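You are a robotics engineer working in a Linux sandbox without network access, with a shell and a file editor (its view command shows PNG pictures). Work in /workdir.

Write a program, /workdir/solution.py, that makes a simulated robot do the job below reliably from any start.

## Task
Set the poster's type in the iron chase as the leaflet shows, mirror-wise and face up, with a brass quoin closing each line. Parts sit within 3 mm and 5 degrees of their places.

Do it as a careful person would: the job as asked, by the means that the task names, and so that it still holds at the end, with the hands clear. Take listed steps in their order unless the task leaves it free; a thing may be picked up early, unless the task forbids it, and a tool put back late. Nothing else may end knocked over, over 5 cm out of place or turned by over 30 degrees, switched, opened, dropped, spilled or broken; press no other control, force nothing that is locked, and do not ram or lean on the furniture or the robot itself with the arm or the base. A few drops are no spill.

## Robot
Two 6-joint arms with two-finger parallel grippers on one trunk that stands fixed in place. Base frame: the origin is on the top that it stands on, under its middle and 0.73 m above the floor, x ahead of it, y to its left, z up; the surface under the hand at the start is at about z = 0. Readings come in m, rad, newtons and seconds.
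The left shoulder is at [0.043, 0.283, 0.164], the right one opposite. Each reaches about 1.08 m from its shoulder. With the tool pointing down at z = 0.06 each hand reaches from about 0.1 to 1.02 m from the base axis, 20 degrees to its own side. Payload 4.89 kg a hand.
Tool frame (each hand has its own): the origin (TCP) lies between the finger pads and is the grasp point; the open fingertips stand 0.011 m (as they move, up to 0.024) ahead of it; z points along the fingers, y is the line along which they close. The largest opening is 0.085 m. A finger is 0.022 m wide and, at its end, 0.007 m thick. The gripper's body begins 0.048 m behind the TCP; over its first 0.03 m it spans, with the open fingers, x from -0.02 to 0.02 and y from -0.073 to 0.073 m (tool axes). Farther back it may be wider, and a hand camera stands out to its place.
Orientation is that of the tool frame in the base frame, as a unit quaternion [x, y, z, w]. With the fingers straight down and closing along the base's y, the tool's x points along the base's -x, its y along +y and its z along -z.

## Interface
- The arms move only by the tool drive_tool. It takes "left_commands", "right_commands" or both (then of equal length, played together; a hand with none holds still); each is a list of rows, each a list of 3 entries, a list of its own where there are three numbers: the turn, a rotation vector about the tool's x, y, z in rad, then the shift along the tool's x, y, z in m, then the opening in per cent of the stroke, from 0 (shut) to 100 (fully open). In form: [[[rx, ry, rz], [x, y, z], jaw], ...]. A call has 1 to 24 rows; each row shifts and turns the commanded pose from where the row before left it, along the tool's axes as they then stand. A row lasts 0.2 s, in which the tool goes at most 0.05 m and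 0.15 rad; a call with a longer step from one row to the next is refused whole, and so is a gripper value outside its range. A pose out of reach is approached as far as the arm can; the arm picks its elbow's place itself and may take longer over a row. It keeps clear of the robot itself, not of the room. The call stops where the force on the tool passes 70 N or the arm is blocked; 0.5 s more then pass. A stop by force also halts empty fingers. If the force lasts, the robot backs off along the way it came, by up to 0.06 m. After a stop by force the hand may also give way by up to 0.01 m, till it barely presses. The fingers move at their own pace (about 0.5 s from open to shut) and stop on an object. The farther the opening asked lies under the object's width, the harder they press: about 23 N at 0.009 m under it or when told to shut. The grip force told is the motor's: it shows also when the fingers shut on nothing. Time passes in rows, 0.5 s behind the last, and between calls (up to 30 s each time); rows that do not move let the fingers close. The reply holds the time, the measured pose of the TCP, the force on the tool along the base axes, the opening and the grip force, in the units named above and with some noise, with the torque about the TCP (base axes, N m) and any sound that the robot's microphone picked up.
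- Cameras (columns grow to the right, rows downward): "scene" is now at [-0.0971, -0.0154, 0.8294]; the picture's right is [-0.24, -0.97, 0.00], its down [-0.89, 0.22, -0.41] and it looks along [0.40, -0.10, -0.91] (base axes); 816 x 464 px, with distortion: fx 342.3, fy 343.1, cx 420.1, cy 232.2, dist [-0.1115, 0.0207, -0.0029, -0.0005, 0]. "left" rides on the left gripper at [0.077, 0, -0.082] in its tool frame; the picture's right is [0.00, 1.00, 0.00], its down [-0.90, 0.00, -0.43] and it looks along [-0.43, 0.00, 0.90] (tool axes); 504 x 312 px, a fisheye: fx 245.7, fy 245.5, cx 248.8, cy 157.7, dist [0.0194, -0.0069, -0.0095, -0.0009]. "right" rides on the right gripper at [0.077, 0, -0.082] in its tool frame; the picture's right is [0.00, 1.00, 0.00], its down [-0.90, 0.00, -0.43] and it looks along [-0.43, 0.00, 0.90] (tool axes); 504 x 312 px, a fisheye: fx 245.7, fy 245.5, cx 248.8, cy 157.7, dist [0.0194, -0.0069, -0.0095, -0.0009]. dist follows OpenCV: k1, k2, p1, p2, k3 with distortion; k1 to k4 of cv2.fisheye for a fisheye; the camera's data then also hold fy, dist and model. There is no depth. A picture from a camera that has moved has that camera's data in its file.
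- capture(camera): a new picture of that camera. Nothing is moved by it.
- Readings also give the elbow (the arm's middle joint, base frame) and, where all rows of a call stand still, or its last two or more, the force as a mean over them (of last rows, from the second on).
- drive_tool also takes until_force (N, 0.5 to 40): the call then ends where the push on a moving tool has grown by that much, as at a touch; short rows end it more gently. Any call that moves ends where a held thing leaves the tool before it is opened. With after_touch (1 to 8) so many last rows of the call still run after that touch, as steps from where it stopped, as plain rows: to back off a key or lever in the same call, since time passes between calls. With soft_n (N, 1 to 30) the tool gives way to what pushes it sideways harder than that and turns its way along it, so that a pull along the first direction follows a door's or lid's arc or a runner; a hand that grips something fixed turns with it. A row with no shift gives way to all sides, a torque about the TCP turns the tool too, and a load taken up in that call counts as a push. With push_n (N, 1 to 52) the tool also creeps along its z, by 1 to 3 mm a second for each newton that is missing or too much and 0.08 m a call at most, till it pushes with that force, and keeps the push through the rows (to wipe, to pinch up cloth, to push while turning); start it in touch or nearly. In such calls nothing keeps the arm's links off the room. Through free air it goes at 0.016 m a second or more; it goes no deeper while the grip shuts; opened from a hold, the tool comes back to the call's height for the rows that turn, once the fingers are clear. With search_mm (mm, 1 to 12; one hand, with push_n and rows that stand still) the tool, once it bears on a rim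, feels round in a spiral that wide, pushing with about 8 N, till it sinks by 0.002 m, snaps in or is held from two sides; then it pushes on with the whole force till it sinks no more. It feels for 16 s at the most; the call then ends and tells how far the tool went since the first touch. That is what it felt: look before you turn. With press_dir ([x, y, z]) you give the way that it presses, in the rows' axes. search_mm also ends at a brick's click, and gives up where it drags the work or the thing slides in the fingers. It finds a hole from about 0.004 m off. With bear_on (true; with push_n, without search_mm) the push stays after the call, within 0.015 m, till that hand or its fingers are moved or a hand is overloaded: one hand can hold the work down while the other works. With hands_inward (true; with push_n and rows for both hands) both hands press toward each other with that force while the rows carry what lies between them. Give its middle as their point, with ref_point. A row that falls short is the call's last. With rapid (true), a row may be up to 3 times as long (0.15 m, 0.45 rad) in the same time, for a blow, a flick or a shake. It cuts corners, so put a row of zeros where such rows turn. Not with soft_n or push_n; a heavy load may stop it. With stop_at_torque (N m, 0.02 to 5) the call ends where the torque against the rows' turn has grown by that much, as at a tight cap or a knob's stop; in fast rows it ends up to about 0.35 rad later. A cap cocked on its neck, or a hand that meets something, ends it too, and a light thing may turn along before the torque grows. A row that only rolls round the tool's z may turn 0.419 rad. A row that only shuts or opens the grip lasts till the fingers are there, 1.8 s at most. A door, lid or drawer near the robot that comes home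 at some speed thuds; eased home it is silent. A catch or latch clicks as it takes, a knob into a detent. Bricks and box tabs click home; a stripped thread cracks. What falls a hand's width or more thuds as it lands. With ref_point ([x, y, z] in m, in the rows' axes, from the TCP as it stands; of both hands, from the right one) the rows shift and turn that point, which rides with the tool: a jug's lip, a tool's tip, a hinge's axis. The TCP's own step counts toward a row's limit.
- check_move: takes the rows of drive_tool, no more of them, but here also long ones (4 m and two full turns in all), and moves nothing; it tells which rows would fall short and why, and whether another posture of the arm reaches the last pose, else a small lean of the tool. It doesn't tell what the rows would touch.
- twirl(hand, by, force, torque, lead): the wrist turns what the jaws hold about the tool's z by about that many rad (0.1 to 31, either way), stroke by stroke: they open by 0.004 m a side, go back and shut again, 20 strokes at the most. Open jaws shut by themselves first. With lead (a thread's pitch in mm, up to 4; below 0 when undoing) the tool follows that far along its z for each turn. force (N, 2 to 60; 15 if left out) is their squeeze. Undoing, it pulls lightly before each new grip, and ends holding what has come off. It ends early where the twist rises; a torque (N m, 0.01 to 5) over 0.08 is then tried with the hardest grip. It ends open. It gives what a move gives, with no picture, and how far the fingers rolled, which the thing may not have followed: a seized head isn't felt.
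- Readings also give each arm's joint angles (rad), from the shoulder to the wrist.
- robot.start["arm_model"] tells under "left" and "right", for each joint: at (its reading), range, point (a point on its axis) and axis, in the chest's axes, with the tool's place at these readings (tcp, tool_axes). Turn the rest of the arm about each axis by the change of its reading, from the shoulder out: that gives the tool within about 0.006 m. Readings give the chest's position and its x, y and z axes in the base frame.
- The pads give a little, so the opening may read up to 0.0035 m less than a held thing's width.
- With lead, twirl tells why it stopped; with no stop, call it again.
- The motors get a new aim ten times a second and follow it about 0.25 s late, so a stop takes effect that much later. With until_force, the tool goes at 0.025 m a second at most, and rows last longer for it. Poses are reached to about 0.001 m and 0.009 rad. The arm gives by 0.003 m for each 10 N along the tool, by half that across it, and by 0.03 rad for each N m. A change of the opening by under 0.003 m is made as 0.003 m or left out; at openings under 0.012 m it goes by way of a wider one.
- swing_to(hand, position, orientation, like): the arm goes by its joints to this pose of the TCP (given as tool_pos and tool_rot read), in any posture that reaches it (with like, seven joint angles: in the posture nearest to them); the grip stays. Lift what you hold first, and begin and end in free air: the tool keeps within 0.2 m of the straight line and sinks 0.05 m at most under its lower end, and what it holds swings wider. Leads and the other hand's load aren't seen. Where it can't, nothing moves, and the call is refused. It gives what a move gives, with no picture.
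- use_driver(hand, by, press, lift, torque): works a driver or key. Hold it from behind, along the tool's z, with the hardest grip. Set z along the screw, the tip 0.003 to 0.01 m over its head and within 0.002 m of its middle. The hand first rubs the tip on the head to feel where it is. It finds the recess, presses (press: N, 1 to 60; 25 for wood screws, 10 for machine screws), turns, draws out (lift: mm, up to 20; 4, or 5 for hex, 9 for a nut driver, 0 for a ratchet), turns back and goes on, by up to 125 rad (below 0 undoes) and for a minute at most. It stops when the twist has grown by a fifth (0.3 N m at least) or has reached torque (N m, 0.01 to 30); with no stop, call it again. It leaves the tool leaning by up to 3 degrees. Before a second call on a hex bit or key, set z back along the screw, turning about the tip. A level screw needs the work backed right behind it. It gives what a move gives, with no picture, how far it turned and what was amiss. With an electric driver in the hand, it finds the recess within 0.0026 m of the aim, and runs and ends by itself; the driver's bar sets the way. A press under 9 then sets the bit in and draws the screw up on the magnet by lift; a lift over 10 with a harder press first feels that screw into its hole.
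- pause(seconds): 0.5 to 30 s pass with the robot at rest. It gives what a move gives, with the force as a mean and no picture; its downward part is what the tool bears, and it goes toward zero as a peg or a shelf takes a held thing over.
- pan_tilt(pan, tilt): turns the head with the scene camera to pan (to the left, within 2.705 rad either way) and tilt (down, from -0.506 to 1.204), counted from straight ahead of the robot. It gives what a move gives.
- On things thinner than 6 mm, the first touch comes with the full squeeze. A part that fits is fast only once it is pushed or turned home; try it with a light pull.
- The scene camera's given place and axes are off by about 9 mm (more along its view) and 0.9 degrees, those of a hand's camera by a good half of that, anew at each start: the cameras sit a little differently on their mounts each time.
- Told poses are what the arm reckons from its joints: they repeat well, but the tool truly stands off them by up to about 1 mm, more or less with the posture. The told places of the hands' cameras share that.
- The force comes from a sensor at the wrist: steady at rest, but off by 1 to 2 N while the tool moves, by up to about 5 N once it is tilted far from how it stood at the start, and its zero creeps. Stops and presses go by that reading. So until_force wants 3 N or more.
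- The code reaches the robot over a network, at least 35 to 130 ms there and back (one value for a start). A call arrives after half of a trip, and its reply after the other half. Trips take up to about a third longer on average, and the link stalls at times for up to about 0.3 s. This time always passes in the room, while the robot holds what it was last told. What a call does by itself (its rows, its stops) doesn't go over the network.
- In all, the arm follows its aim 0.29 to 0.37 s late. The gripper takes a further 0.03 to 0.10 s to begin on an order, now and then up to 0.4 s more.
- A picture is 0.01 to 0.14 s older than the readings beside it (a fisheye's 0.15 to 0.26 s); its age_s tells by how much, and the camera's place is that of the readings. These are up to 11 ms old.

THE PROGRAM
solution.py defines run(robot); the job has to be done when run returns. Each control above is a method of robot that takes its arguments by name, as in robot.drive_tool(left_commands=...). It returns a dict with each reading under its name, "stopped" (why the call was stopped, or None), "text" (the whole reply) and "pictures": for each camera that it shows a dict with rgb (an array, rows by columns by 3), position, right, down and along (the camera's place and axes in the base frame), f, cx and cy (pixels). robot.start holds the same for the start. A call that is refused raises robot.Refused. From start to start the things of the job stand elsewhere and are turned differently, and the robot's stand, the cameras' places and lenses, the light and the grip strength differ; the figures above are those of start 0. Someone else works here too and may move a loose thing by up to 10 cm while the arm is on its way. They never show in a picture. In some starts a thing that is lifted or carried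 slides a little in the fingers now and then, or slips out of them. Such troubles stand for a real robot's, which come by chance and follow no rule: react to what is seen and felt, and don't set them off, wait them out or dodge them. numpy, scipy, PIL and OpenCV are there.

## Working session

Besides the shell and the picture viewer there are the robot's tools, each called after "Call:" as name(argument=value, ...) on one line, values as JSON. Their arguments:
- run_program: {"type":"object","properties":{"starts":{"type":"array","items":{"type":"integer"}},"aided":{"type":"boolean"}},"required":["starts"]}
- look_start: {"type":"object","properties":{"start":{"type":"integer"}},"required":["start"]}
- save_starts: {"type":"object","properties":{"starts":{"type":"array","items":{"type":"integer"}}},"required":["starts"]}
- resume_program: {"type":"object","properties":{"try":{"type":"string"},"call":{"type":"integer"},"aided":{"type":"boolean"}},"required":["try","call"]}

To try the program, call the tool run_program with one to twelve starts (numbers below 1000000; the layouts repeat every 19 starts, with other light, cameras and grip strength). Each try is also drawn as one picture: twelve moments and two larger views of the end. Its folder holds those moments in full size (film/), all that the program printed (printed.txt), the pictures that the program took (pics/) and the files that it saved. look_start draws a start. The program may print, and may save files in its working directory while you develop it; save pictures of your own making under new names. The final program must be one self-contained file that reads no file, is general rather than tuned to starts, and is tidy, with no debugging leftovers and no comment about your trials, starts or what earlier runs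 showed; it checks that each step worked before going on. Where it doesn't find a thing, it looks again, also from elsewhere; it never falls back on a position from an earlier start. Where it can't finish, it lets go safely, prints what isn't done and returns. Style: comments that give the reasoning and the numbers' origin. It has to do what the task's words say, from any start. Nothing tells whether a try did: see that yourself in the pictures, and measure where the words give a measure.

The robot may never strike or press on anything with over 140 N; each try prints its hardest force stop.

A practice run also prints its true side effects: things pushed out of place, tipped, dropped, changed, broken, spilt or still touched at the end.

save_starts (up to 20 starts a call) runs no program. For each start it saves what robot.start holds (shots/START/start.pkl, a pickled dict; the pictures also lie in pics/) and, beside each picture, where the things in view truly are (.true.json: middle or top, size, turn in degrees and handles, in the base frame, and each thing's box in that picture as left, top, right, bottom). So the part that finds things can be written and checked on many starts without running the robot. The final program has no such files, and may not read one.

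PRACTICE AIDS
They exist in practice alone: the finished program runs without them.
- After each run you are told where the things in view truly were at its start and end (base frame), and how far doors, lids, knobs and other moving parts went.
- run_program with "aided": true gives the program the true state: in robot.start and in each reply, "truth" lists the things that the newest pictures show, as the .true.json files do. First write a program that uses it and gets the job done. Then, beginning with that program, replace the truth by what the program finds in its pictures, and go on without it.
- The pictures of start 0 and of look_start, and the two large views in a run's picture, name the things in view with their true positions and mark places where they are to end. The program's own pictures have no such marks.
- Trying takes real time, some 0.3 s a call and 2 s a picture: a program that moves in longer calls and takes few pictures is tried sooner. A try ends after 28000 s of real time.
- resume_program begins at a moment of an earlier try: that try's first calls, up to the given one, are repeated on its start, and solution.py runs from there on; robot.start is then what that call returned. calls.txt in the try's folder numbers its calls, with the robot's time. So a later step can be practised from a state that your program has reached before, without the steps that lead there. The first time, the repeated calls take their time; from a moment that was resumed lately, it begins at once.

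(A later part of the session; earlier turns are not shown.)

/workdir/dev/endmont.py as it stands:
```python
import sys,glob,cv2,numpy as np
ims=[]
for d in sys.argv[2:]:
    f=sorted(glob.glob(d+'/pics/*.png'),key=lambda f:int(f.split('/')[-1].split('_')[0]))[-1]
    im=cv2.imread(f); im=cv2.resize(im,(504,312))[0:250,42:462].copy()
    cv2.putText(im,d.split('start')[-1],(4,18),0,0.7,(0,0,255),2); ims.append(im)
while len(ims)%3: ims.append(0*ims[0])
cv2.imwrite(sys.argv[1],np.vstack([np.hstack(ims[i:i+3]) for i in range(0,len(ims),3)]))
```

Call:
run_program(starts=[300,301,302,303,304,305,306,307,308,309])

```text
start 300: the program ran to its end; ended at 720 s after 522 calls; force stops 0; side effects: none; picture: runs/041_start300/film.png
truly, at the start (base frame, m): iron chase middle [0.327, -0.121, 0.009], turned 5.0 degrees; letter r type block middle [0.496, -0.391, 0.012], turned -102.0 degrees; letter o type block middle [0.306, -0.468, 0.012], turned 15.0 degrees; letter d type block middle [0.227, -0.26, 0.012], turned -63.0 degrees; letter a type block middle [0.527, -0.508, 0.012], turned 136.0 degrees; blank space block middle [0.201, 0.228, 0.01], turned 123.0 degrees; letter d type block middle [0.455, -0.279, 0.012], turned -174.0 degrees; letter e type block middle [0.116, -0.227, 0.012], turned -54.0 degrees; brass quoin middle [0.462, 0.051, 0.01], turned -41.0 degrees; letter l type block middle [0.415, 0.219, 0.012], turned 115.0 degrees; letter e type block middle [0.164, 0.143, 0.012], turned 154.0 degrees; letter i type block middle [0.367, 0.075, 0.012], turned 42.0 degrees; letter t type block middle [0.322, -0.25, 0.012], turned -43.0 degrees; letter u type block middle [0.182, 0.022, 0.012], turned -35.0 degrees; letter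 r type block middle [0.201, 0.294, 0.012], turned -92.0 degrees; letter a type block middle [0.261, 0.14, 0.012], turned -124.0 degrees
truly, at the end (base frame, m): iron chase middle [0.327, -0.121, 0.009], turned 5.0 degrees; letter r type block middle [0.412, -0.08, 0.02], turned 5.0 degrees; letter o type block middle [0.384, -0.083, 0.02], turned 5.0 degrees; letter d type block middle [0.282, -0.093, 0.02], turned 5.0 degrees; letter a type block middle [0.265, -0.159, 0.02], turned 5.0 degrees; blank space block middle [0.305, -0.09, 0.018], turned 5.0 degrees; letter d type block middle [0.357, -0.086, 0.02], turned 5.0 degrees; letter e type block middle [0.257, -0.094, 0.02], turned 5.0 degrees; brass quoin middle [0.234, -0.097, 0.018], turned 6.0 degrees; letter l type block middle [0.419, -0.146, 0.02], turned 5.0 degrees; letter e type block middle [0.394, -0.148, 0.02], turned 5.0 degrees; letter i type block middle [0.373, -0.149, 0.02], turned 5.0 degrees; letter t type block middle [0.35, -0.152, 0.02], turned 5.0 degrees; letter u type block middle [0.321, -0.154, 0.02], turned 5.0 degrees; letter r type block middle [0.293, -0.156, 0.02], turned 5.0 degrees; letter a type block middle [0.33, -0.088, 0.02], turned 5.0 degrees
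Trying again: the right arm was stopped on its way: stopped in row 9 (right hand): the held thing left the tool; the commanded pose is now the measured one.
Both lines are set and closed.

start 301: the program ran to its end; ended at 747 s after 527 calls; force stops 0; side effects: none; picture: runs/041_start301/film.png
truly, at the start (base frame, m): iron chase middle [0.325, 0.174, 0.009], turned -1.0 degrees; letter r type block middle [0.19, 0.06, 0.012], turned 92.0 degrees; letter o type block middle [0.4, -0.234, 0.012], turned 8.0 degrees; letter d type block middle [0.311, -0.151, 0.012], turned -97.0 degrees; letter a type block middle [0.432, 0.004, 0.012], turned 32.0 degrees; letter d type block middle [0.149, -0.088, 0.012], turned -179.0 degrees; letter e type block middle [0.207, -0.218, 0.012], turned 149.0 degrees; brass quoin middle [0.447, 0.386, 0.01], turned -66.0 degrees; letter l type block middle [0.565, 0.421, 0.012], turned 180.0 degrees; letter e type block middle [0.118, 0.089, 0.012], turned 169.0 degrees; letter i type block middle [0.341, 0.387, 0.012], turned -4.0 degrees; letter t type block middle [0.483, -0.169, 0.012], turned 52.0 degrees; letter u type block middle [0.452, 0.299, 0.012], turned 127.0 degrees; letter r type block middle [0.497, 0.083, 0.012], turned -130.0 degrees; letter a type block middle [0.175, 0.338, 0.012], turned 174.0 degrees; brass quoin middle [0.302, 0.033, 0.01], turned 51.0 degrees
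truly, at the end (base frame, m): iron chase middle [0.325, 0.174, 0.009], turned -1.0 degrees; letter r type block middle [0.287, 0.143, 0.02], turned -1.0 degrees; letter o type block middle [0.386, 0.205, 0.02], turned -1.0 degrees; letter d type block middle [0.359, 0.206, 0.02], turned -1.0 degrees; letter a type block middle [0.331, 0.207, 0.02], turned -1.0 degrees; blank space block middle [0.306, 0.207, 0.018], turned 179.0 degrees; letter d type block middle [0.283, 0.207, 0.02], turned -1.0 degrees; letter e type block middle [0.389, 0.141, 0.02], turned -1.0 degrees; brass quoin middle [0.234, 0.143, 0.018], turned -1.0 degrees; letter l type block middle [0.413, 0.14, 0.02], turned -1.0 degrees; letter e type block middle [0.258, 0.208, 0.02], turned -1.0 degrees; letter i type block middle [0.368, 0.141, 0.02], turned -1.0 degrees; letter t type block middle [0.345, 0.142, 0.02], turned -1.0 degrees; letter u type block middle [0.316, 0.142, 0.02], turned -1.0 degrees; letter r type block middle [0.413, 0.205, 0.02], turned -1.0 degrees; letter a type block middle [0.259, 0.143, 0.02], turned -1.0 degrees
Both lines are set and closed.

start 302: the program ran to its end; ended at 789 s after 533 calls; force stops 0; side effects: none; picture: runs/041_start302/film.png
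truly, at the start (base frame, m): iron chase middle [0.205, -0.031, 0.009], turned -9.0 degrees; letter r type block middle [0.535, -0.225, 0.012], turned 83.0 degrees; letter o type block middle [0.367, -0.292, 0.012], turned -114.0 degrees; letter d type block middle [0.467, -0.408, 0.012], turned -51.0 degrees; letter a type block middle [0.407, -0.129, 0.012], turned 82.0 degrees; blank space block middle [0.349, 0.182, 0.01], turned -92.0 degrees; letter d type block middle [0.463, -0.055, 0.012], turned 34.0 degrees; letter e type block middle [0.318, -0.222, 0.012], turned -93.0 degrees; brass quoin middle [0.297, 0.344, 0.01], turned -174.0 degrees; letter l type block middle [0.387, 0.117, 0.012], turned -84.0 degrees; letter e type block middle [0.236, 0.42, 0.012], turned 165.0 degrees; letter i type block middle [0.396, 0.237, 0.012], turned 91.0 degrees; letter t type block middle [0.165, -0.179, 0.012], turned -101.0 degrees; letter u type block middle [0.46, 0.02, 0.012], turned 5.0 degrees; letter r type block middle [0.28, 0.281, 0.012], turned -179.0 degrees; brass quoin middle [0.397, -0.007, 0.01], turned 145.0 degrees
truly, at the end (base frame, m): iron chase middle [0.205, -0.031, 0.009], turned -9.0 degrees; letter r type block middle [0.297, -0.013, 0.02], turned -9.0 degrees; letter o type block middle [0.27, -0.008, 0.02], turned -9.0 degrees; letter d type block middle [0.168, 0.008, 0.02], turned -9.0 degrees; letter a type block middle [0.215, 0.0, 0.02], turned -9.0 degrees; blank space block middle [0.191, 0.004, 0.018], turned -9.0 degrees; letter d type block middle [0.243, -0.004, 0.02], turned -9.0 degrees; letter e type block middle [0.143, 0.013, 0.02], turned -9.0 degrees; brass quoin middle [0.11, -0.049, 0.018], turned 171.0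 degrees; letter l type block middle [0.287, -0.077, 0.02], turned -9.0 degrees; letter e type block middle [0.263, -0.074, 0.02], turned -9.0 degrees; letter i type block middle [0.242, -0.07, 0.02], turned -9.0 degrees; letter t type block middle [0.22, -0.066, 0.02], turned -10.0 degrees; letter u type block middle [0.191, -0.062, 0.02], turned -10.0 degrees; letter r type block middle [0.163, -0.057, 0.02], turned -10.0 degrees; letter a type block middle [0.135, -0.052, 0.02], turned -10.0 degrees
Both lines are set and closed.

start 303: the program ran to its end; ended at 835 s after 573 calls; force stops 0; side effects: none; picture: runs/041_start303/film.png
truly, at the start (base frame, m): iron chase middle [0.355, 0.027, 0.009], turned -85.0 degrees; letter r type block middle [0.196, 0.041, 0.012], turned 53.0 degrees; letter o type block middle [0.191, -0.22, 0.012], turned 159.0 degrees; letter d type block middle [0.38, -0.325, 0.012], turned -55.0 degrees; letter a type block middle [0.395, -0.186, 0.012], turned 66.0 degrees; blank space block middle [0.372, 0.351, 0.01], turned -167.0 degrees; letter d type block middle [0.281, -0.161, 0.012], turned -171.0 degrees; letter e type block middle [0.084, -0.031, 0.012], turned 43.0 degrees; brass quoin middle [0.081, 0.204, 0.01], turned -91.0 degrees; letter l type block middle [0.604, 0.363, 0.012], turned -155.0 degrees; letter e type block middle [0.514, 0.128, 0.012], turned 55.0 degrees; letter i type block middle [0.111, 0.156, 0.012], turned -57.0 degrees; letter t type block middle [0.506, 0.018, 0.012], turned -85.0 degrees; letter u type block middle [0.44, 0.339, 0.012], turned 86.0 degrees; letter r type block middle [0.268, 0.336, 0.012], turned 52.0 degrees; letter a type block middle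 [0.303, 0.456, 0.012], turned 51.0 degrees
truly, at the end (base frame, m): iron chase middle [0.355, 0.027, 0.009], turned -85.0 degrees; letter r type block middle [0.396, -0.057, 0.02], turned -85.0 degrees; letter o type block middle [0.393, -0.03, 0.02], turned -85.0 degrees; letter d type block middle [0.383, 0.072, 0.02], turned -85.0 degrees; letter a type block middle [0.388, 0.025, 0.02], turned -85.0 degrees; blank space block middle [0.386, 0.049, 0.018], turned 95.0 degrees; letter d type block middle [0.391, -0.003, 0.02], turned -85.0 degrees; letter e type block middle [0.329, -0.04, 0.02], turned -85.0 degrees; brass quoin middle [0.379, 0.12, 0.018], turned -84.0 degrees; letter l type block middle [0.331, -0.064, 0.02], turned -85.0 degrees; letter e type block middle [0.382, 0.097, 0.02], turned -85.0 degrees; letter i type block middle [0.327, -0.019, 0.02], turned -85.0 degrees; letter t type block middle [0.325, 0.004, 0.02], turned -85.0 degrees; letter u type block middle [0.322, 0.033, 0.02], turned -85.0 degrees; letter r type block middle [0.319, 0.061, 0.02], turned -85.0 degrees; letter a type block middle [0.317, 0.089, 0.02], turned -85.0 degrees
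Trying again: the quoin does not go into its gap.
Trying again: the quoin does not go into its gap.
Both lines are set and closed.

start 304: the program ran to its end; ended at 720 s after 515 calls; force stops 0; side effects: none; picture: runs/041_start304/film.png
truly, at the start (base frame, m): iron chase middle [0.357, -0.016, 0.009], turned -91.0 degrees; letter r type block middle [0.168, -0.246, 0.012], turned 27.0 degrees; letter o type block middle [0.199, -0.149, 0.012], turned -146.0 degrees; letter d type block middle [0.487, -0.346, 0.012], turned 54.0 degrees; letter a type block middle [0.331, -0.412, 0.012], turned 59.0 degrees; blank space block middle [0.196, 0.337, 0.01], turned -155.0 degrees; letter d type block middle [0.341, -0.203, 0.012], turned -88.0 degrees; letter e type block middle [0.467, -0.053, 0.012], turned -15.0 degrees; brass quoin middle [0.426, 0.215, 0.01], turned 121.0 degrees; letter l type block middle [0.222, 0.18, 0.012], turned -69.0 degrees; letter e type block middle [0.329, 0.292, 0.012], turned 128.0 degrees; letter i type block middle [0.55, 0.235, 0.012], turned 103.0 degrees; letter t type block middle [0.215, 0.084, 0.012], turned -31.0 degrees; letter u type block middle [0.198, 0.01, 0.012], turned 12.0 degrees; letter r type block middle [0.111, 0.227, 0.012], turned -93.0 degrees; letter a type block middle [0.314, 0.182, 0.012], turned 35.0 degrees
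truly, at the end (base frame, m): iron chase middle [0.357, -0.016, 0.009], turned -91.0 degrees; letter r type block middle [0.389, -0.104, 0.02], turned -91.0 degrees; letter o type block middle [0.389, -0.076, 0.02], turned -91.0 degrees; letter d type block middle [0.39, 0.026, 0.02], turned -91.0 degrees; letter a type block middle [0.326, 0.05, 0.02], turned -91.0 degrees; blank space block middle [0.39, 0.003, 0.018], turned -91.0 degrees; letter d type block middle [0.39, -0.049, 0.02], turned -91.0 degrees; letter e type block middle [0.391, 0.052, 0.02], turned -91.0 degrees; brass quoin middle [0.391, 0.074, 0.018], turned 90.0 degrees; letter l type block middle [0.324, -0.104, 0.02], turned -91.0 degrees; letter e type block middle [0.324, -0.079, 0.02], turned -91.0 degrees; letter i type block middle [0.324, -0.058, 0.02], turned 89.0 degrees; letter t type block middle [0.325, -0.035, 0.02], turned -91.0 degrees; letter u type block middle [0.325, -0.006, 0.02], turned -91.0 degrees; letter r type block middle [0.326, 0.022, 0.02], turned -91.0 degrees; letter a type block middle [0.39, -0.021, 0.02], turned -91.0 degrees
Both lines are set and closed.

start 305: the program ran to its end; ended at 809 s after 557 calls; force stops 0; side effects: none; picture: runs/041_start305/film.png
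truly, at the start (base frame, m): iron chase middle [0.309, 0.083, 0.009], turned -92.0 degrees; letter r type block middle [0.025, -0.195, 0.012], turned -83.0 degrees; letter o type block middle [0.233, -0.209, 0.012], turned 79.0 degrees; letter d type block middle [0.345, -0.137, 0.012], turned 107.0 degrees; letter a type block middle [0.223, -0.081, 0.012], turned -16.0 degrees; blank space block middle [0.244, 0.411, 0.01], turned -42.0 degrees; letter d type block middle [0.436, 0.059, 0.012], turned -56.0 degrees; letter e type block middle [0.447, -0.119, 0.012], turned 49.0 degrees; brass quoin middle [0.233, 0.347, 0.01], turned -25.0 degrees; letter l type block middle [0.212, 0.251, 0.012], turned -143.0 degrees; letter e type block middle [0.453, 0.315, 0.012], turned 70.0 degrees; letter i type block middle [0.146, 0.249, 0.012], turned 126.0 degrees; letter t type block middle [0.098, 0.081, 0.012], turned -111.0 degrees; letter u type block middle [0.29, 0.518, 0.012], turned 103.0 degrees; letter r type block middle [0.152, 0.145, 0.012], turned -173.0 degrees; letter a type block middle [0.391, 0.507, 0.012], turned -38.0 degrees
truly, at the end (base frame, m): iron chase middle [0.309, 0.083, 0.009], turned -92.0 degrees; letter r type block middle [0.278, 0.121, 0.02], turned -92.0 degrees; letter o type block middle [0.34, 0.022, 0.02], turned 88.0 degrees; letter d type block middle [0.342, 0.125, 0.02], turned -92.0 degrees; letter a type block middle [0.341, 0.077, 0.02], turned -92.0 degrees; blank space block middle [0.342, 0.102, 0.018], turned 88.0 degrees; letter d type block middle [0.341, 0.049, 0.02], turned -92.0 degrees; letter e type block middle [0.344, 0.15, 0.02], turned -92.0 degrees; brass quoin middle [0.28, 0.174, 0.018],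 turned 88.0 degrees; letter l type block middle [0.274, -0.004, 0.02], turned -92.0 degrees; letter e type block middle [0.275, 0.02, 0.02], turned -92.0 degrees; letter i type block middle [0.275, 0.041, 0.02], turned 88.0 degrees; letter t type block middle [0.276, 0.064, 0.02], turned -92.0 degrees; letter u type block middle [0.277, 0.093, 0.02], turned -92.0 degrees; letter r type block middle [0.339, -0.005, 0.02], turned -92.0 degrees; letter a type block middle [0.279, 0.149, 0.02], turned -92.0 degrees
Trying again: the I has slid in the fingers.
Both lines are set and closed.

start 306: the program ran to its end; ended at 705 s after 485 calls; force stops 0; side effects: none; picture: runs/041_start306/film.png
truly, at the start (base frame, m): iron chase middle [0.27, 0.047, 0.009], turned 167.0 degrees; letter r type block middle [0.471, -0.123, 0.012], turned 159.0 degrees; letter o type block middle [0.508, -0.369, 0.012], turned 27.0 degrees; letter d type block middle [0.362, -0.102, 0.012], turned 7.0 degrees; letter a type block middle [0.209, -0.321, 0.012], turned 26.0 degrees; blank space block middle [0.431, 0.247, 0.01], turned 126.0 degrees; letter d type block middle [0.342, -0.275, 0.012], turned -32.0 degrees; letter e type block middle [0.473, -0.021, 0.012], turned -179.0 degrees; brass quoin middle [0.331, 0.251, 0.01], turned -126.0 degrees; letter l type block middle [0.551, 0.274, 0.012], turned -94.0 degrees; letter e type block middle [0.464, 0.157, 0.012], turned 111.0 degrees; letter i type block middle [0.14, 0.235, 0.012], turned 44.0 degrees; letter t type block middle [0.479, -0.229, 0.012], turned -96.0 degrees; letter u type block middle [0.441, 0.324, 0.012], turned 92.0 degrees; letter r type block middle [0.203, 0.309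, 0.012], turned -178.0 degrees; letter a type block middle [0.447, 0.079, 0.012], turned 8.0 degrees
truly, at the end (base frame, m): iron chase middle [0.27, 0.047, 0.009], turned 167.0 degrees; letter r type block middle [0.177, 0.034, 0.02], turned 167.0 degrees; letter o type block middle [0.204, 0.029, 0.02], turned -13.0 degrees; letter d type block middle [0.23, 0.022, 0.02], turned 167.0 degrees; letter a type block middle [0.34, 0.064, 0.02], turned 167.0 degrees; blank space block middle [0.281, 0.011, 0.018], turned 167.0 degrees; letter d type block middle [0.304, 0.006, 0.02], turned 167.0 degrees; letter e type block middle [0.329, 0.0, 0.02], turned 167.0 degrees; brass quoin middle [0.365, 0.058, 0.018], turned 167.0 degrees; letter l type block middle [0.19, 0.098, 0.02], turned 167.0 degrees; letter e type block middle [0.214, 0.093, 0.02], turned 167.0 degrees; letter i type block middle [0.235, 0.088, 0.02], turned -13.0 degrees; letter t type block middle [0.257, 0.083, 0.02], turned 167.0 degrees; letter u type block middle [0.285, 0.076, 0.02], turned 167.0 degrees; letter r type block middle [0.313, 0.07, 0.02], turned 167.0 degrees; letter a type block middle [0.258, 0.017, 0.02], turned 167.0 degrees
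Both lines are set and closed.

start 307: the program ran to its end; ended at 746 s after 520 calls; force stops 0; side effects: none; picture: runs/041_start307/film.png
truly, at the start (base frame, m): iron chase middle [0.298, -0.014, 0.009], turned 179.0 degrees; letter r type block middle [0.35, -0.232, 0.012], turned -90.0 degrees; letter o type block middle [0.255, -0.225, 0.012], turned 137.0 degrees; letter d type block middle [0.374, -0.162, 0.012], turned 36.0 degrees; letter a type block middle [0.498, 0.073, 0.012], turned -71.0 degrees; blank space block middle [0.358, 0.232, 0.01], turned 59.0 degrees; letter d type block middle [0.346, -0.282, 0.012], turned 103.0 degrees; letter e type block middle [0.219, -0.341, 0.012], turned -37.0 degrees; brass quoin middle [0.447, 0.191, 0.01], turned -44.0 degrees; letter l type block middle [0.292, 0.388, 0.012], turned -150.0 degrees; letter e type block middle [0.192, 0.186, 0.012], turned 23.0 degrees; letter i type block middle [0.399, 0.118, 0.012], turned 167.0 degrees; letter t type block middle [0.491, -0.265, 0.012], turned 139.0 degrees; letter u type block middle [0.221, 0.333, 0.012], turned 54.0 degrees; letter r type block middle [0.428, 0.282, 0.012], turned 73.0 degrees; letter a type block middle [0.309, 0.138, 0.012], turned -60.0 degrees
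truly, at the end (base frame, m): iron chase middle [0.298, -0.014, 0.009], turned 179.0 degrees; letter r type block middle [0.336, 0.017, 0.02], turned 179.0 degrees; letter o type block middle [0.238, -0.046, 0.02], turned 179.0 degrees; letter d type block middle [0.265, -0.046, 0.02], turned 179.0 degrees; letter a type block middle [0.364, 0.017, 0.02], turned 179.0 degrees; blank space block middle [0.317, -0.048, 0.018], turned -1.0 degrees; letter d type block middle [0.34, -0.048, 0.02], turned 179.0 degrees; letter e type block middle [0.235, 0.019, 0.02], turned 179.0 degrees; brass quoin middle [0.389, 0.017, 0.018], turned -1.0 degrees; letter l type block middle [0.21, 0.02, 0.02], turned 179.0 degrees; letter e type block middle [0.366, -0.049, 0.02], turned 179.0 degrees; letter i type block middle [0.256, 0.019, 0.02], turned 179.0 degrees; letter t type block middle [0.279, 0.019, 0.02], turned 179.0 degrees; letter u type block middle [0.308, 0.018, 0.02], turned 179.0 degrees; letter r type block middle [0.21, -0.046, 0.02], turned 179.0 degrees; letter a type block middle [0.293, -0.047, 0.02], turned 179.0 degrees
Both lines are set and closed.

start 308: the program ran to its end; ended at 741 s after 506 calls; force stops 0; side effects: none; picture: runs/041_start308/film.png
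truly, at the start (base frame, m): iron chase middle [0.305, -0.05, 0.009], turned -90.0 degrees; letter r type block middle [0.146, -0.206, 0.012], turned -82.0 degrees; letter o type block middle [0.322, -0.306, 0.012], turned 145.0 degrees; letter d type block middle [0.168, 0.035, 0.012], turned 0.0 degrees; letter a type block middle [0.252, -0.387, 0.012], turned 94.0 degrees; blank space block middle [0.311, 0.119, 0.01], turned -137.0 degrees; letter d type block middle [0.217, -0.291, 0.012], turned 50.0 degrees; letter e type block middle [0.181, -0.077, 0.012], turned -10.0 degrees; brass quoin middle [0.405, 0.12, 0.01], turned -6.0 degrees; letter l type block middle [0.389, -0.231, 0.012], turned -20.0 degrees; letter e type block middle [0.427, 0.245, 0.012], turned 54.0 degrees; letter i type block middle [0.244, 0.282, 0.012], turned 88.0 degrees; letter t type block middle [0.189, -0.149, 0.012], turned -1.0 degrees; letter u type block middle [0.503, 0.272, 0.012], turned -93.0 degrees; letter r type block middle [0.44, 0.042, 0.012], turned -96.0 degrees; letter a type block middle [0.077, 0.142, 0.012], turned -133.0 degrees
truly, at the end (base frame, m): iron chase middle [0.305, -0.05, 0.009], turned -90.0 degrees; letter r type block middle [0.273, -0.013, 0.02], turned -90.0 degrees; letter o type block middle [0.338, -0.11, 0.02], turned 90.0 degrees; letter d type block middle [0.338, -0.083, 0.02], turned -90.0 degrees; letter a type block middle [0.273, 0.015, 0.02], turned -90.0 degrees; blank space block middle [0.338, -0.031, 0.018], turned -90.0 degrees; letter d type block middle [0.338, -0.007, 0.02], turned -90.0 degrees; letter e type block middle [0.338, 0.018, 0.02], turned -90.0 degrees; brass quoin middle [0.273, 0.04, 0.018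], turned -90.0 degrees; letter l type block middle [0.273, -0.139, 0.02], turned -90.0 degrees; letter e type block middle [0.272, -0.114, 0.02], turned -90.0 degrees; letter i type block middle [0.272, -0.093, 0.02], turned 90.0 degrees; letter t type block middle [0.273, -0.07, 0.02], turned -90.0 degrees; letter u type block middle [0.272, -0.041, 0.02], turned -90.0 degrees; letter r type block middle [0.338, -0.138, 0.02], turned -90.0 degrees; letter a type block middle [0.337, -0.055, 0.02], turned -90.0 degrees
Both lines are set and closed.

start 309: the program ran to its end; ended at 836 s after 611 calls; force stops 0; side effects: none; picture: runs/041_start309/film.png
truly, at the start (base frame, m): iron chase middle [0.301, -0.029, 0.009], turned -87.0 degrees; letter r type block middle [0.088, -0.12, 0.012], turned -113.0 degrees; letter o type block middle [0.382, -0.314, 0.012], turned 147.0 degrees; letter d type block middle [0.246, -0.246, 0.012], turned 142.0 degrees; letter a type block middle [0.447, -0.104, 0.012], turned 99.0 degrees; blank space block middle [0.34, 0.264, 0.01], turned -77.0 degrees; letter d type block middle [0.42, -0.226, 0.012], turned -60.0 degrees; letter e type block middle [0.253, -0.38, 0.012], turned 108.0 degrees; brass quoin middle [0.144, -0.048, 0.01], turned 167.0 degrees; letter l type block middle [0.525, 0.332, 0.012], turned 24.0 degrees; letter e type block middle [0.242, 0.27, 0.012], turned 12.0 degrees; letter i type block middle [0.181, 0.219, 0.012], turned 111.0 degrees; letter t type block middle [0.156, -0.332, 0.012], turned 14.0 degrees; letter u type block middle [0.455, 0.314, 0.012], turned -172.0 degrees; letter r type block middle [0.31, 0.201, 0.012], turned 99.0 degrees; letter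 a type block middle [0.118, 0.164, 0.012], turned 16.0 degrees
truly, at the end (base frame, m): iron chase middle [0.301, -0.029, 0.009], turned -87.0 degrees; letter r type block middle [0.267, 0.006, 0.02], turned -87.0 degrees; letter o type block middle [0.337, -0.087, 0.02], turned 93.0 degrees; letter d type block middle [0.331, 0.015, 0.02], turned -87.0 degrees; letter a type block middle [0.265, 0.034, 0.02], turned -87.0 degrees; blank space block middle [0.332, -0.008, 0.018], turned -87.0 degrees; letter d type block middle [0.335, -0.06, 0.02], turned -87.0 degrees; letter e type block middle [0.273, -0.095, 0.02], turned -87.0 degrees; brass quoin middle [0.263, 0.059, 0.018], turned -87.0 degrees; letter l type block middle [0.273, -0.119, 0.02], turned -87.0 degrees; letter e type block middle [0.329, 0.041, 0.02], turned -86.0 degrees; letter i type block middle [0.271, -0.074, 0.02], turned 93.0 degrees; letter t type block middle [0.27, -0.051, 0.02], turned -87.0 degrees; letter u type block middle [0.268, -0.022, 0.02], turned -87.0 degrees; letter r type block middle [0.338, -0.115, 0.02], turned -87.0 degrees; letter a type block middle [0.333, -0.032, 0.02], turned -87.0 degrees
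Trying again: the quoin does not go into its gap.
Trying again: the quoin does not go into its gap.
Trying again: the left arm was stopped on its way: stopped in row 6 (left hand): the held thing left the tool; the commanded pose is now the measured one.
Both lines are set and closed.
```

```bash
cd /workdir && python3 dev/endmont.py /tmp/ends.png runs/041_start30* && cat dev/ends.py && head -5 dev/ends.txt && sed -n 1,110p solution.py
```

```text
import sys; sys.path.insert(0,'/workdir'); sys.dont_write_bytecode=True
from solution import *
for line in open('/workdir/dev/ends.txt'):
    head,*parts=[p.split() for p in line.split(';')]
    ch=flat(float(head[1]),float(head[2]),np.radians(float(head[3])))
    used=set(); worst=0; wa=0
    for k,x,y,z,a in parts:
        p=inner(ch,[float(x),float(y),float(z)])
        d,i=min((np.linalg.norm(p-pl[:3,3]-half_size(k)[2]*UP),i) for i,(kk,pl) in enumerate(PLACES) if kk==k)
        used.add(i); worst=max(worst,d); wa=max(wa,abs(wrap(float(a)-float(head[3]),180 if k in SAME_BOTH_WAYS else 360)))
    print(head[0],'places',len(used),'unlisted',[(i,PLACES[i][0]) for i in range(16) if i not in used],'worst %.1f mm %.0f deg'%(worst*1000,wa))
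100 0.301 -0.029 -87; R .267 .006 .02 -87; O .337 -.087 .02 93; D .331 .015 .02 -87; A .265 .034 .02 -87; space .332 -.008 .018 -87; D .335 -.06 .02 -87; E .272 -.095 .02 -87; quoin .264 .059 .018 -88; L .273 -.119 .02 -87; E .329 .041 .02 -87; I .271 -.074 .02 93; T .27 -.051 .02 -87; U .268 -.022 .02 -87; R .338 -.115 .02 -87; A .334 -.032 .02 -87
101 .349 -.039 -94; R .376 -.129 .02 -94; O .377 -.102 .02 86; D .379 -.074 .02 -94; A .321 .028 .02 -94; space .382 -.022 .018 -94; D .384 .001 .02 -94; E .386 .026 .02 -94; quoin .322 .053 .018 86; L .311 -.126 .02 -94; E .313 -.101 .02 -94; I .314 -.08 .02 86; T .315 -.057 .02 -94; U .317 -.029 .02 -94; R .319 0 .02 -94; A .381 -.047 .02 -94
102 .37 -.019 -89; R .404 -.106 .02 -89; O .404 -.079 .02 -89; D .403 -.052 .02 -89; A .337 .045 .02 -89; space .402 .001 .018 -89; D .402 .024 .02 -89; E .339 -.084 .02 -89; quoin .401 .072 .018 92; L .34 -.109 .02 -89; E .402 .049 .02 -89; I .339 -.063 .02 -89; T .338 -.04 .02 -89; U .338 -.011 .02 -89; R .337 .017 .02 -89; A .403 -.024 .02 -89
103 .355 -.1 -90; R .387 -.188 .02 -90; O .387 -.16 .02 90; D .388 -.133 .02 -90; A .323 -.035 .02 -90; space .387 -.081 .018 90; D .387 -.057 .02 -90; E .322 -.164 .02 -90; quoin .323 -.01 .018 90; L .323 -.189 .02 -90; E .388 -.032 .02 -90; I .323 -.143 .02 -90; T .323 -.12 .02 -90; U .322 -.091 .02 -90; R .322 -.063 .02 -90; A .388 -.105 .02 -90
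104 .362 .002 -92; R .392 -.086 .02 -92; O .393 -.059 .02 88; D .394 -.032 .02 -92; A .332 .069 .02 -92; space .395 .02 .018 -92; D .397 .044 .02 -92; E .398 .069 .02 -92; quoin .398 .091 .018 89; L .327 -.085 .02 -92; E .328 -.061 .02 -92; I .328 -.04 .02 -92; T .329 -.017 .02 -92; U .33 .012 .02 -92; R .331 .041 .02 -92; A .395 -.004 .02 -92
"""Sets RODA DE / LEITURA in the iron chase, mirror-wise and face up, with a quoin closing each line.

The head's camera finds the chase and the leaflet, and views of the chase then show how each hand's camera is truly
mounted. The parts are read and located by drawing them into the hands' pictures. Each is taken by its ends, felt
into its channel and against the line, and checked in a picture. One that lies badly is first put down elsewhere,
and one that gets away is looked for and turned face up again.

Lengths are in metres and angles in radians unless a name or comment says otherwise. A pose is a 4x4 matrix.
"""
from collections import Counter
from contextlib import suppress
from dataclasses import dataclass, replace
from functools import cache
from itertools import product

import cv2
import numpy as np
from scipy.ndimage import gaussian_filter1d, map_coordinates
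from scipy.optimize import least_squares, minimize
from scipy.spatial.transform import Rotation

MM = 0.001
UP = np.array([0.0, 0.0, 1.0])
HANDS = ("left", "right")


class Trouble(Exception):
    """A step did not work; the message says what was seen or felt."""


class NoWay(Trouble):
    """An arm cannot get to a pose; it has not moved."""


# ---------------------------------------------------------------------------------------------------------------
# Poses and shapes
# ---------------------------------------------------------------------------------------------------------------

def shift(x=0.0, y=0.0, z=0.0):
    pose = np.eye(4)
    pose[:3, 3] = x, y, z
    return pose


def turn(x=0.0, y=0.0, z=0.0):
    pose = np.eye(4)
    pose[:3, :3] = Rotation.from_rotvec([x, y, z]).as_matrix()
    return pose


def flat(x, y, yaw, z=0.0):
    return shift(x, y, z) @ turn(z=yaw)


def yaw_of(pose):
    return np.arctan2(pose[1, 0], pose[0, 0])


def wrap(angle, period=2 * np.pi):
    return (angle + period / 2) % period - period / 2


def outer(pose, points):
    """Points given in the pose's frame, in the base frame."""
    return np.asarray(points) @ pose[:3, :3].T + pose[:3, 3]


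def inner(pose, points):
    """Points given in the base frame, in the pose's frame."""
    return (np.asarray(points) - pose[:3, 3]) @ pose[:3, :3]


def step_between(a, b):
    """Rotation vector and shift that lead from pose a to pose b, in a's axes."""
    step = np.linalg.inv(a) @ b
    return Rotation.from_matrix(step[:3, :3]).as_rotvec(), step[:3, 3]


def close_to(a, b, length, angle):
    rotation, offset = step_between(a, b)
    return np.linalg.norm(offset) <= length and np.linalg.norm(rotation) <= angle


def box_distance(points, half):
    """Signed distance from a box round the origin (two or three dimensions)."""
    over = np.abs(points[..., :len(half)]) - half
    return np.linalg.norm(np.maximum(over, 0), axis=-1) + np.minimum(over.max(axis=-1), 0)


def segment_distance(points, a, b):
    along = np.clip(((points - a) * (b - a)).sum(-1) / ((b - a) ** 2).sum(-1), 0, 1)
    return np.linalg.norm(points - a - along[..., None] * (b - a), axis=-1)


DOWN = turn(y=np.pi)  # fingers straight down, closing along y


# ---------------------------------------------------------------------------------------------------------------
# The job's things. Sizes were measured in close pictures. A thing's frame stands in the middle of its underside.
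# ---------------------------------------------------------------------------------------------------------------

# The leaflet's steps, in their order. In the chase's frame the FRENTE plate lies toward -y; the first line is the
# channel far from it, and each line runs from +x to -x because type reads mirror-wise.
LINES = (("R", "O", "D", "A", "space", "D", "E", "quoin"), ("L", "E", "I", "T", "U", "R", "A", "quoin"))
LINE_Y = (32.5 * MM, -32.5 * MM)
CHASE_HALF = np.array([122.8, 75.8]) * MM
CHANNEL_HALF = np.array([101.0, 21.5]) * MM  # a full line leaves 1 mm of play along it, and 1 mm across
RAIL_Z, BED_Z = 18 * MM, 8 * MM
PLATE_MIDDLE, PLATE_HALF = np.array([0.0, -65.5]) * MM, np.array([35.2, 6.7]) * MM
```

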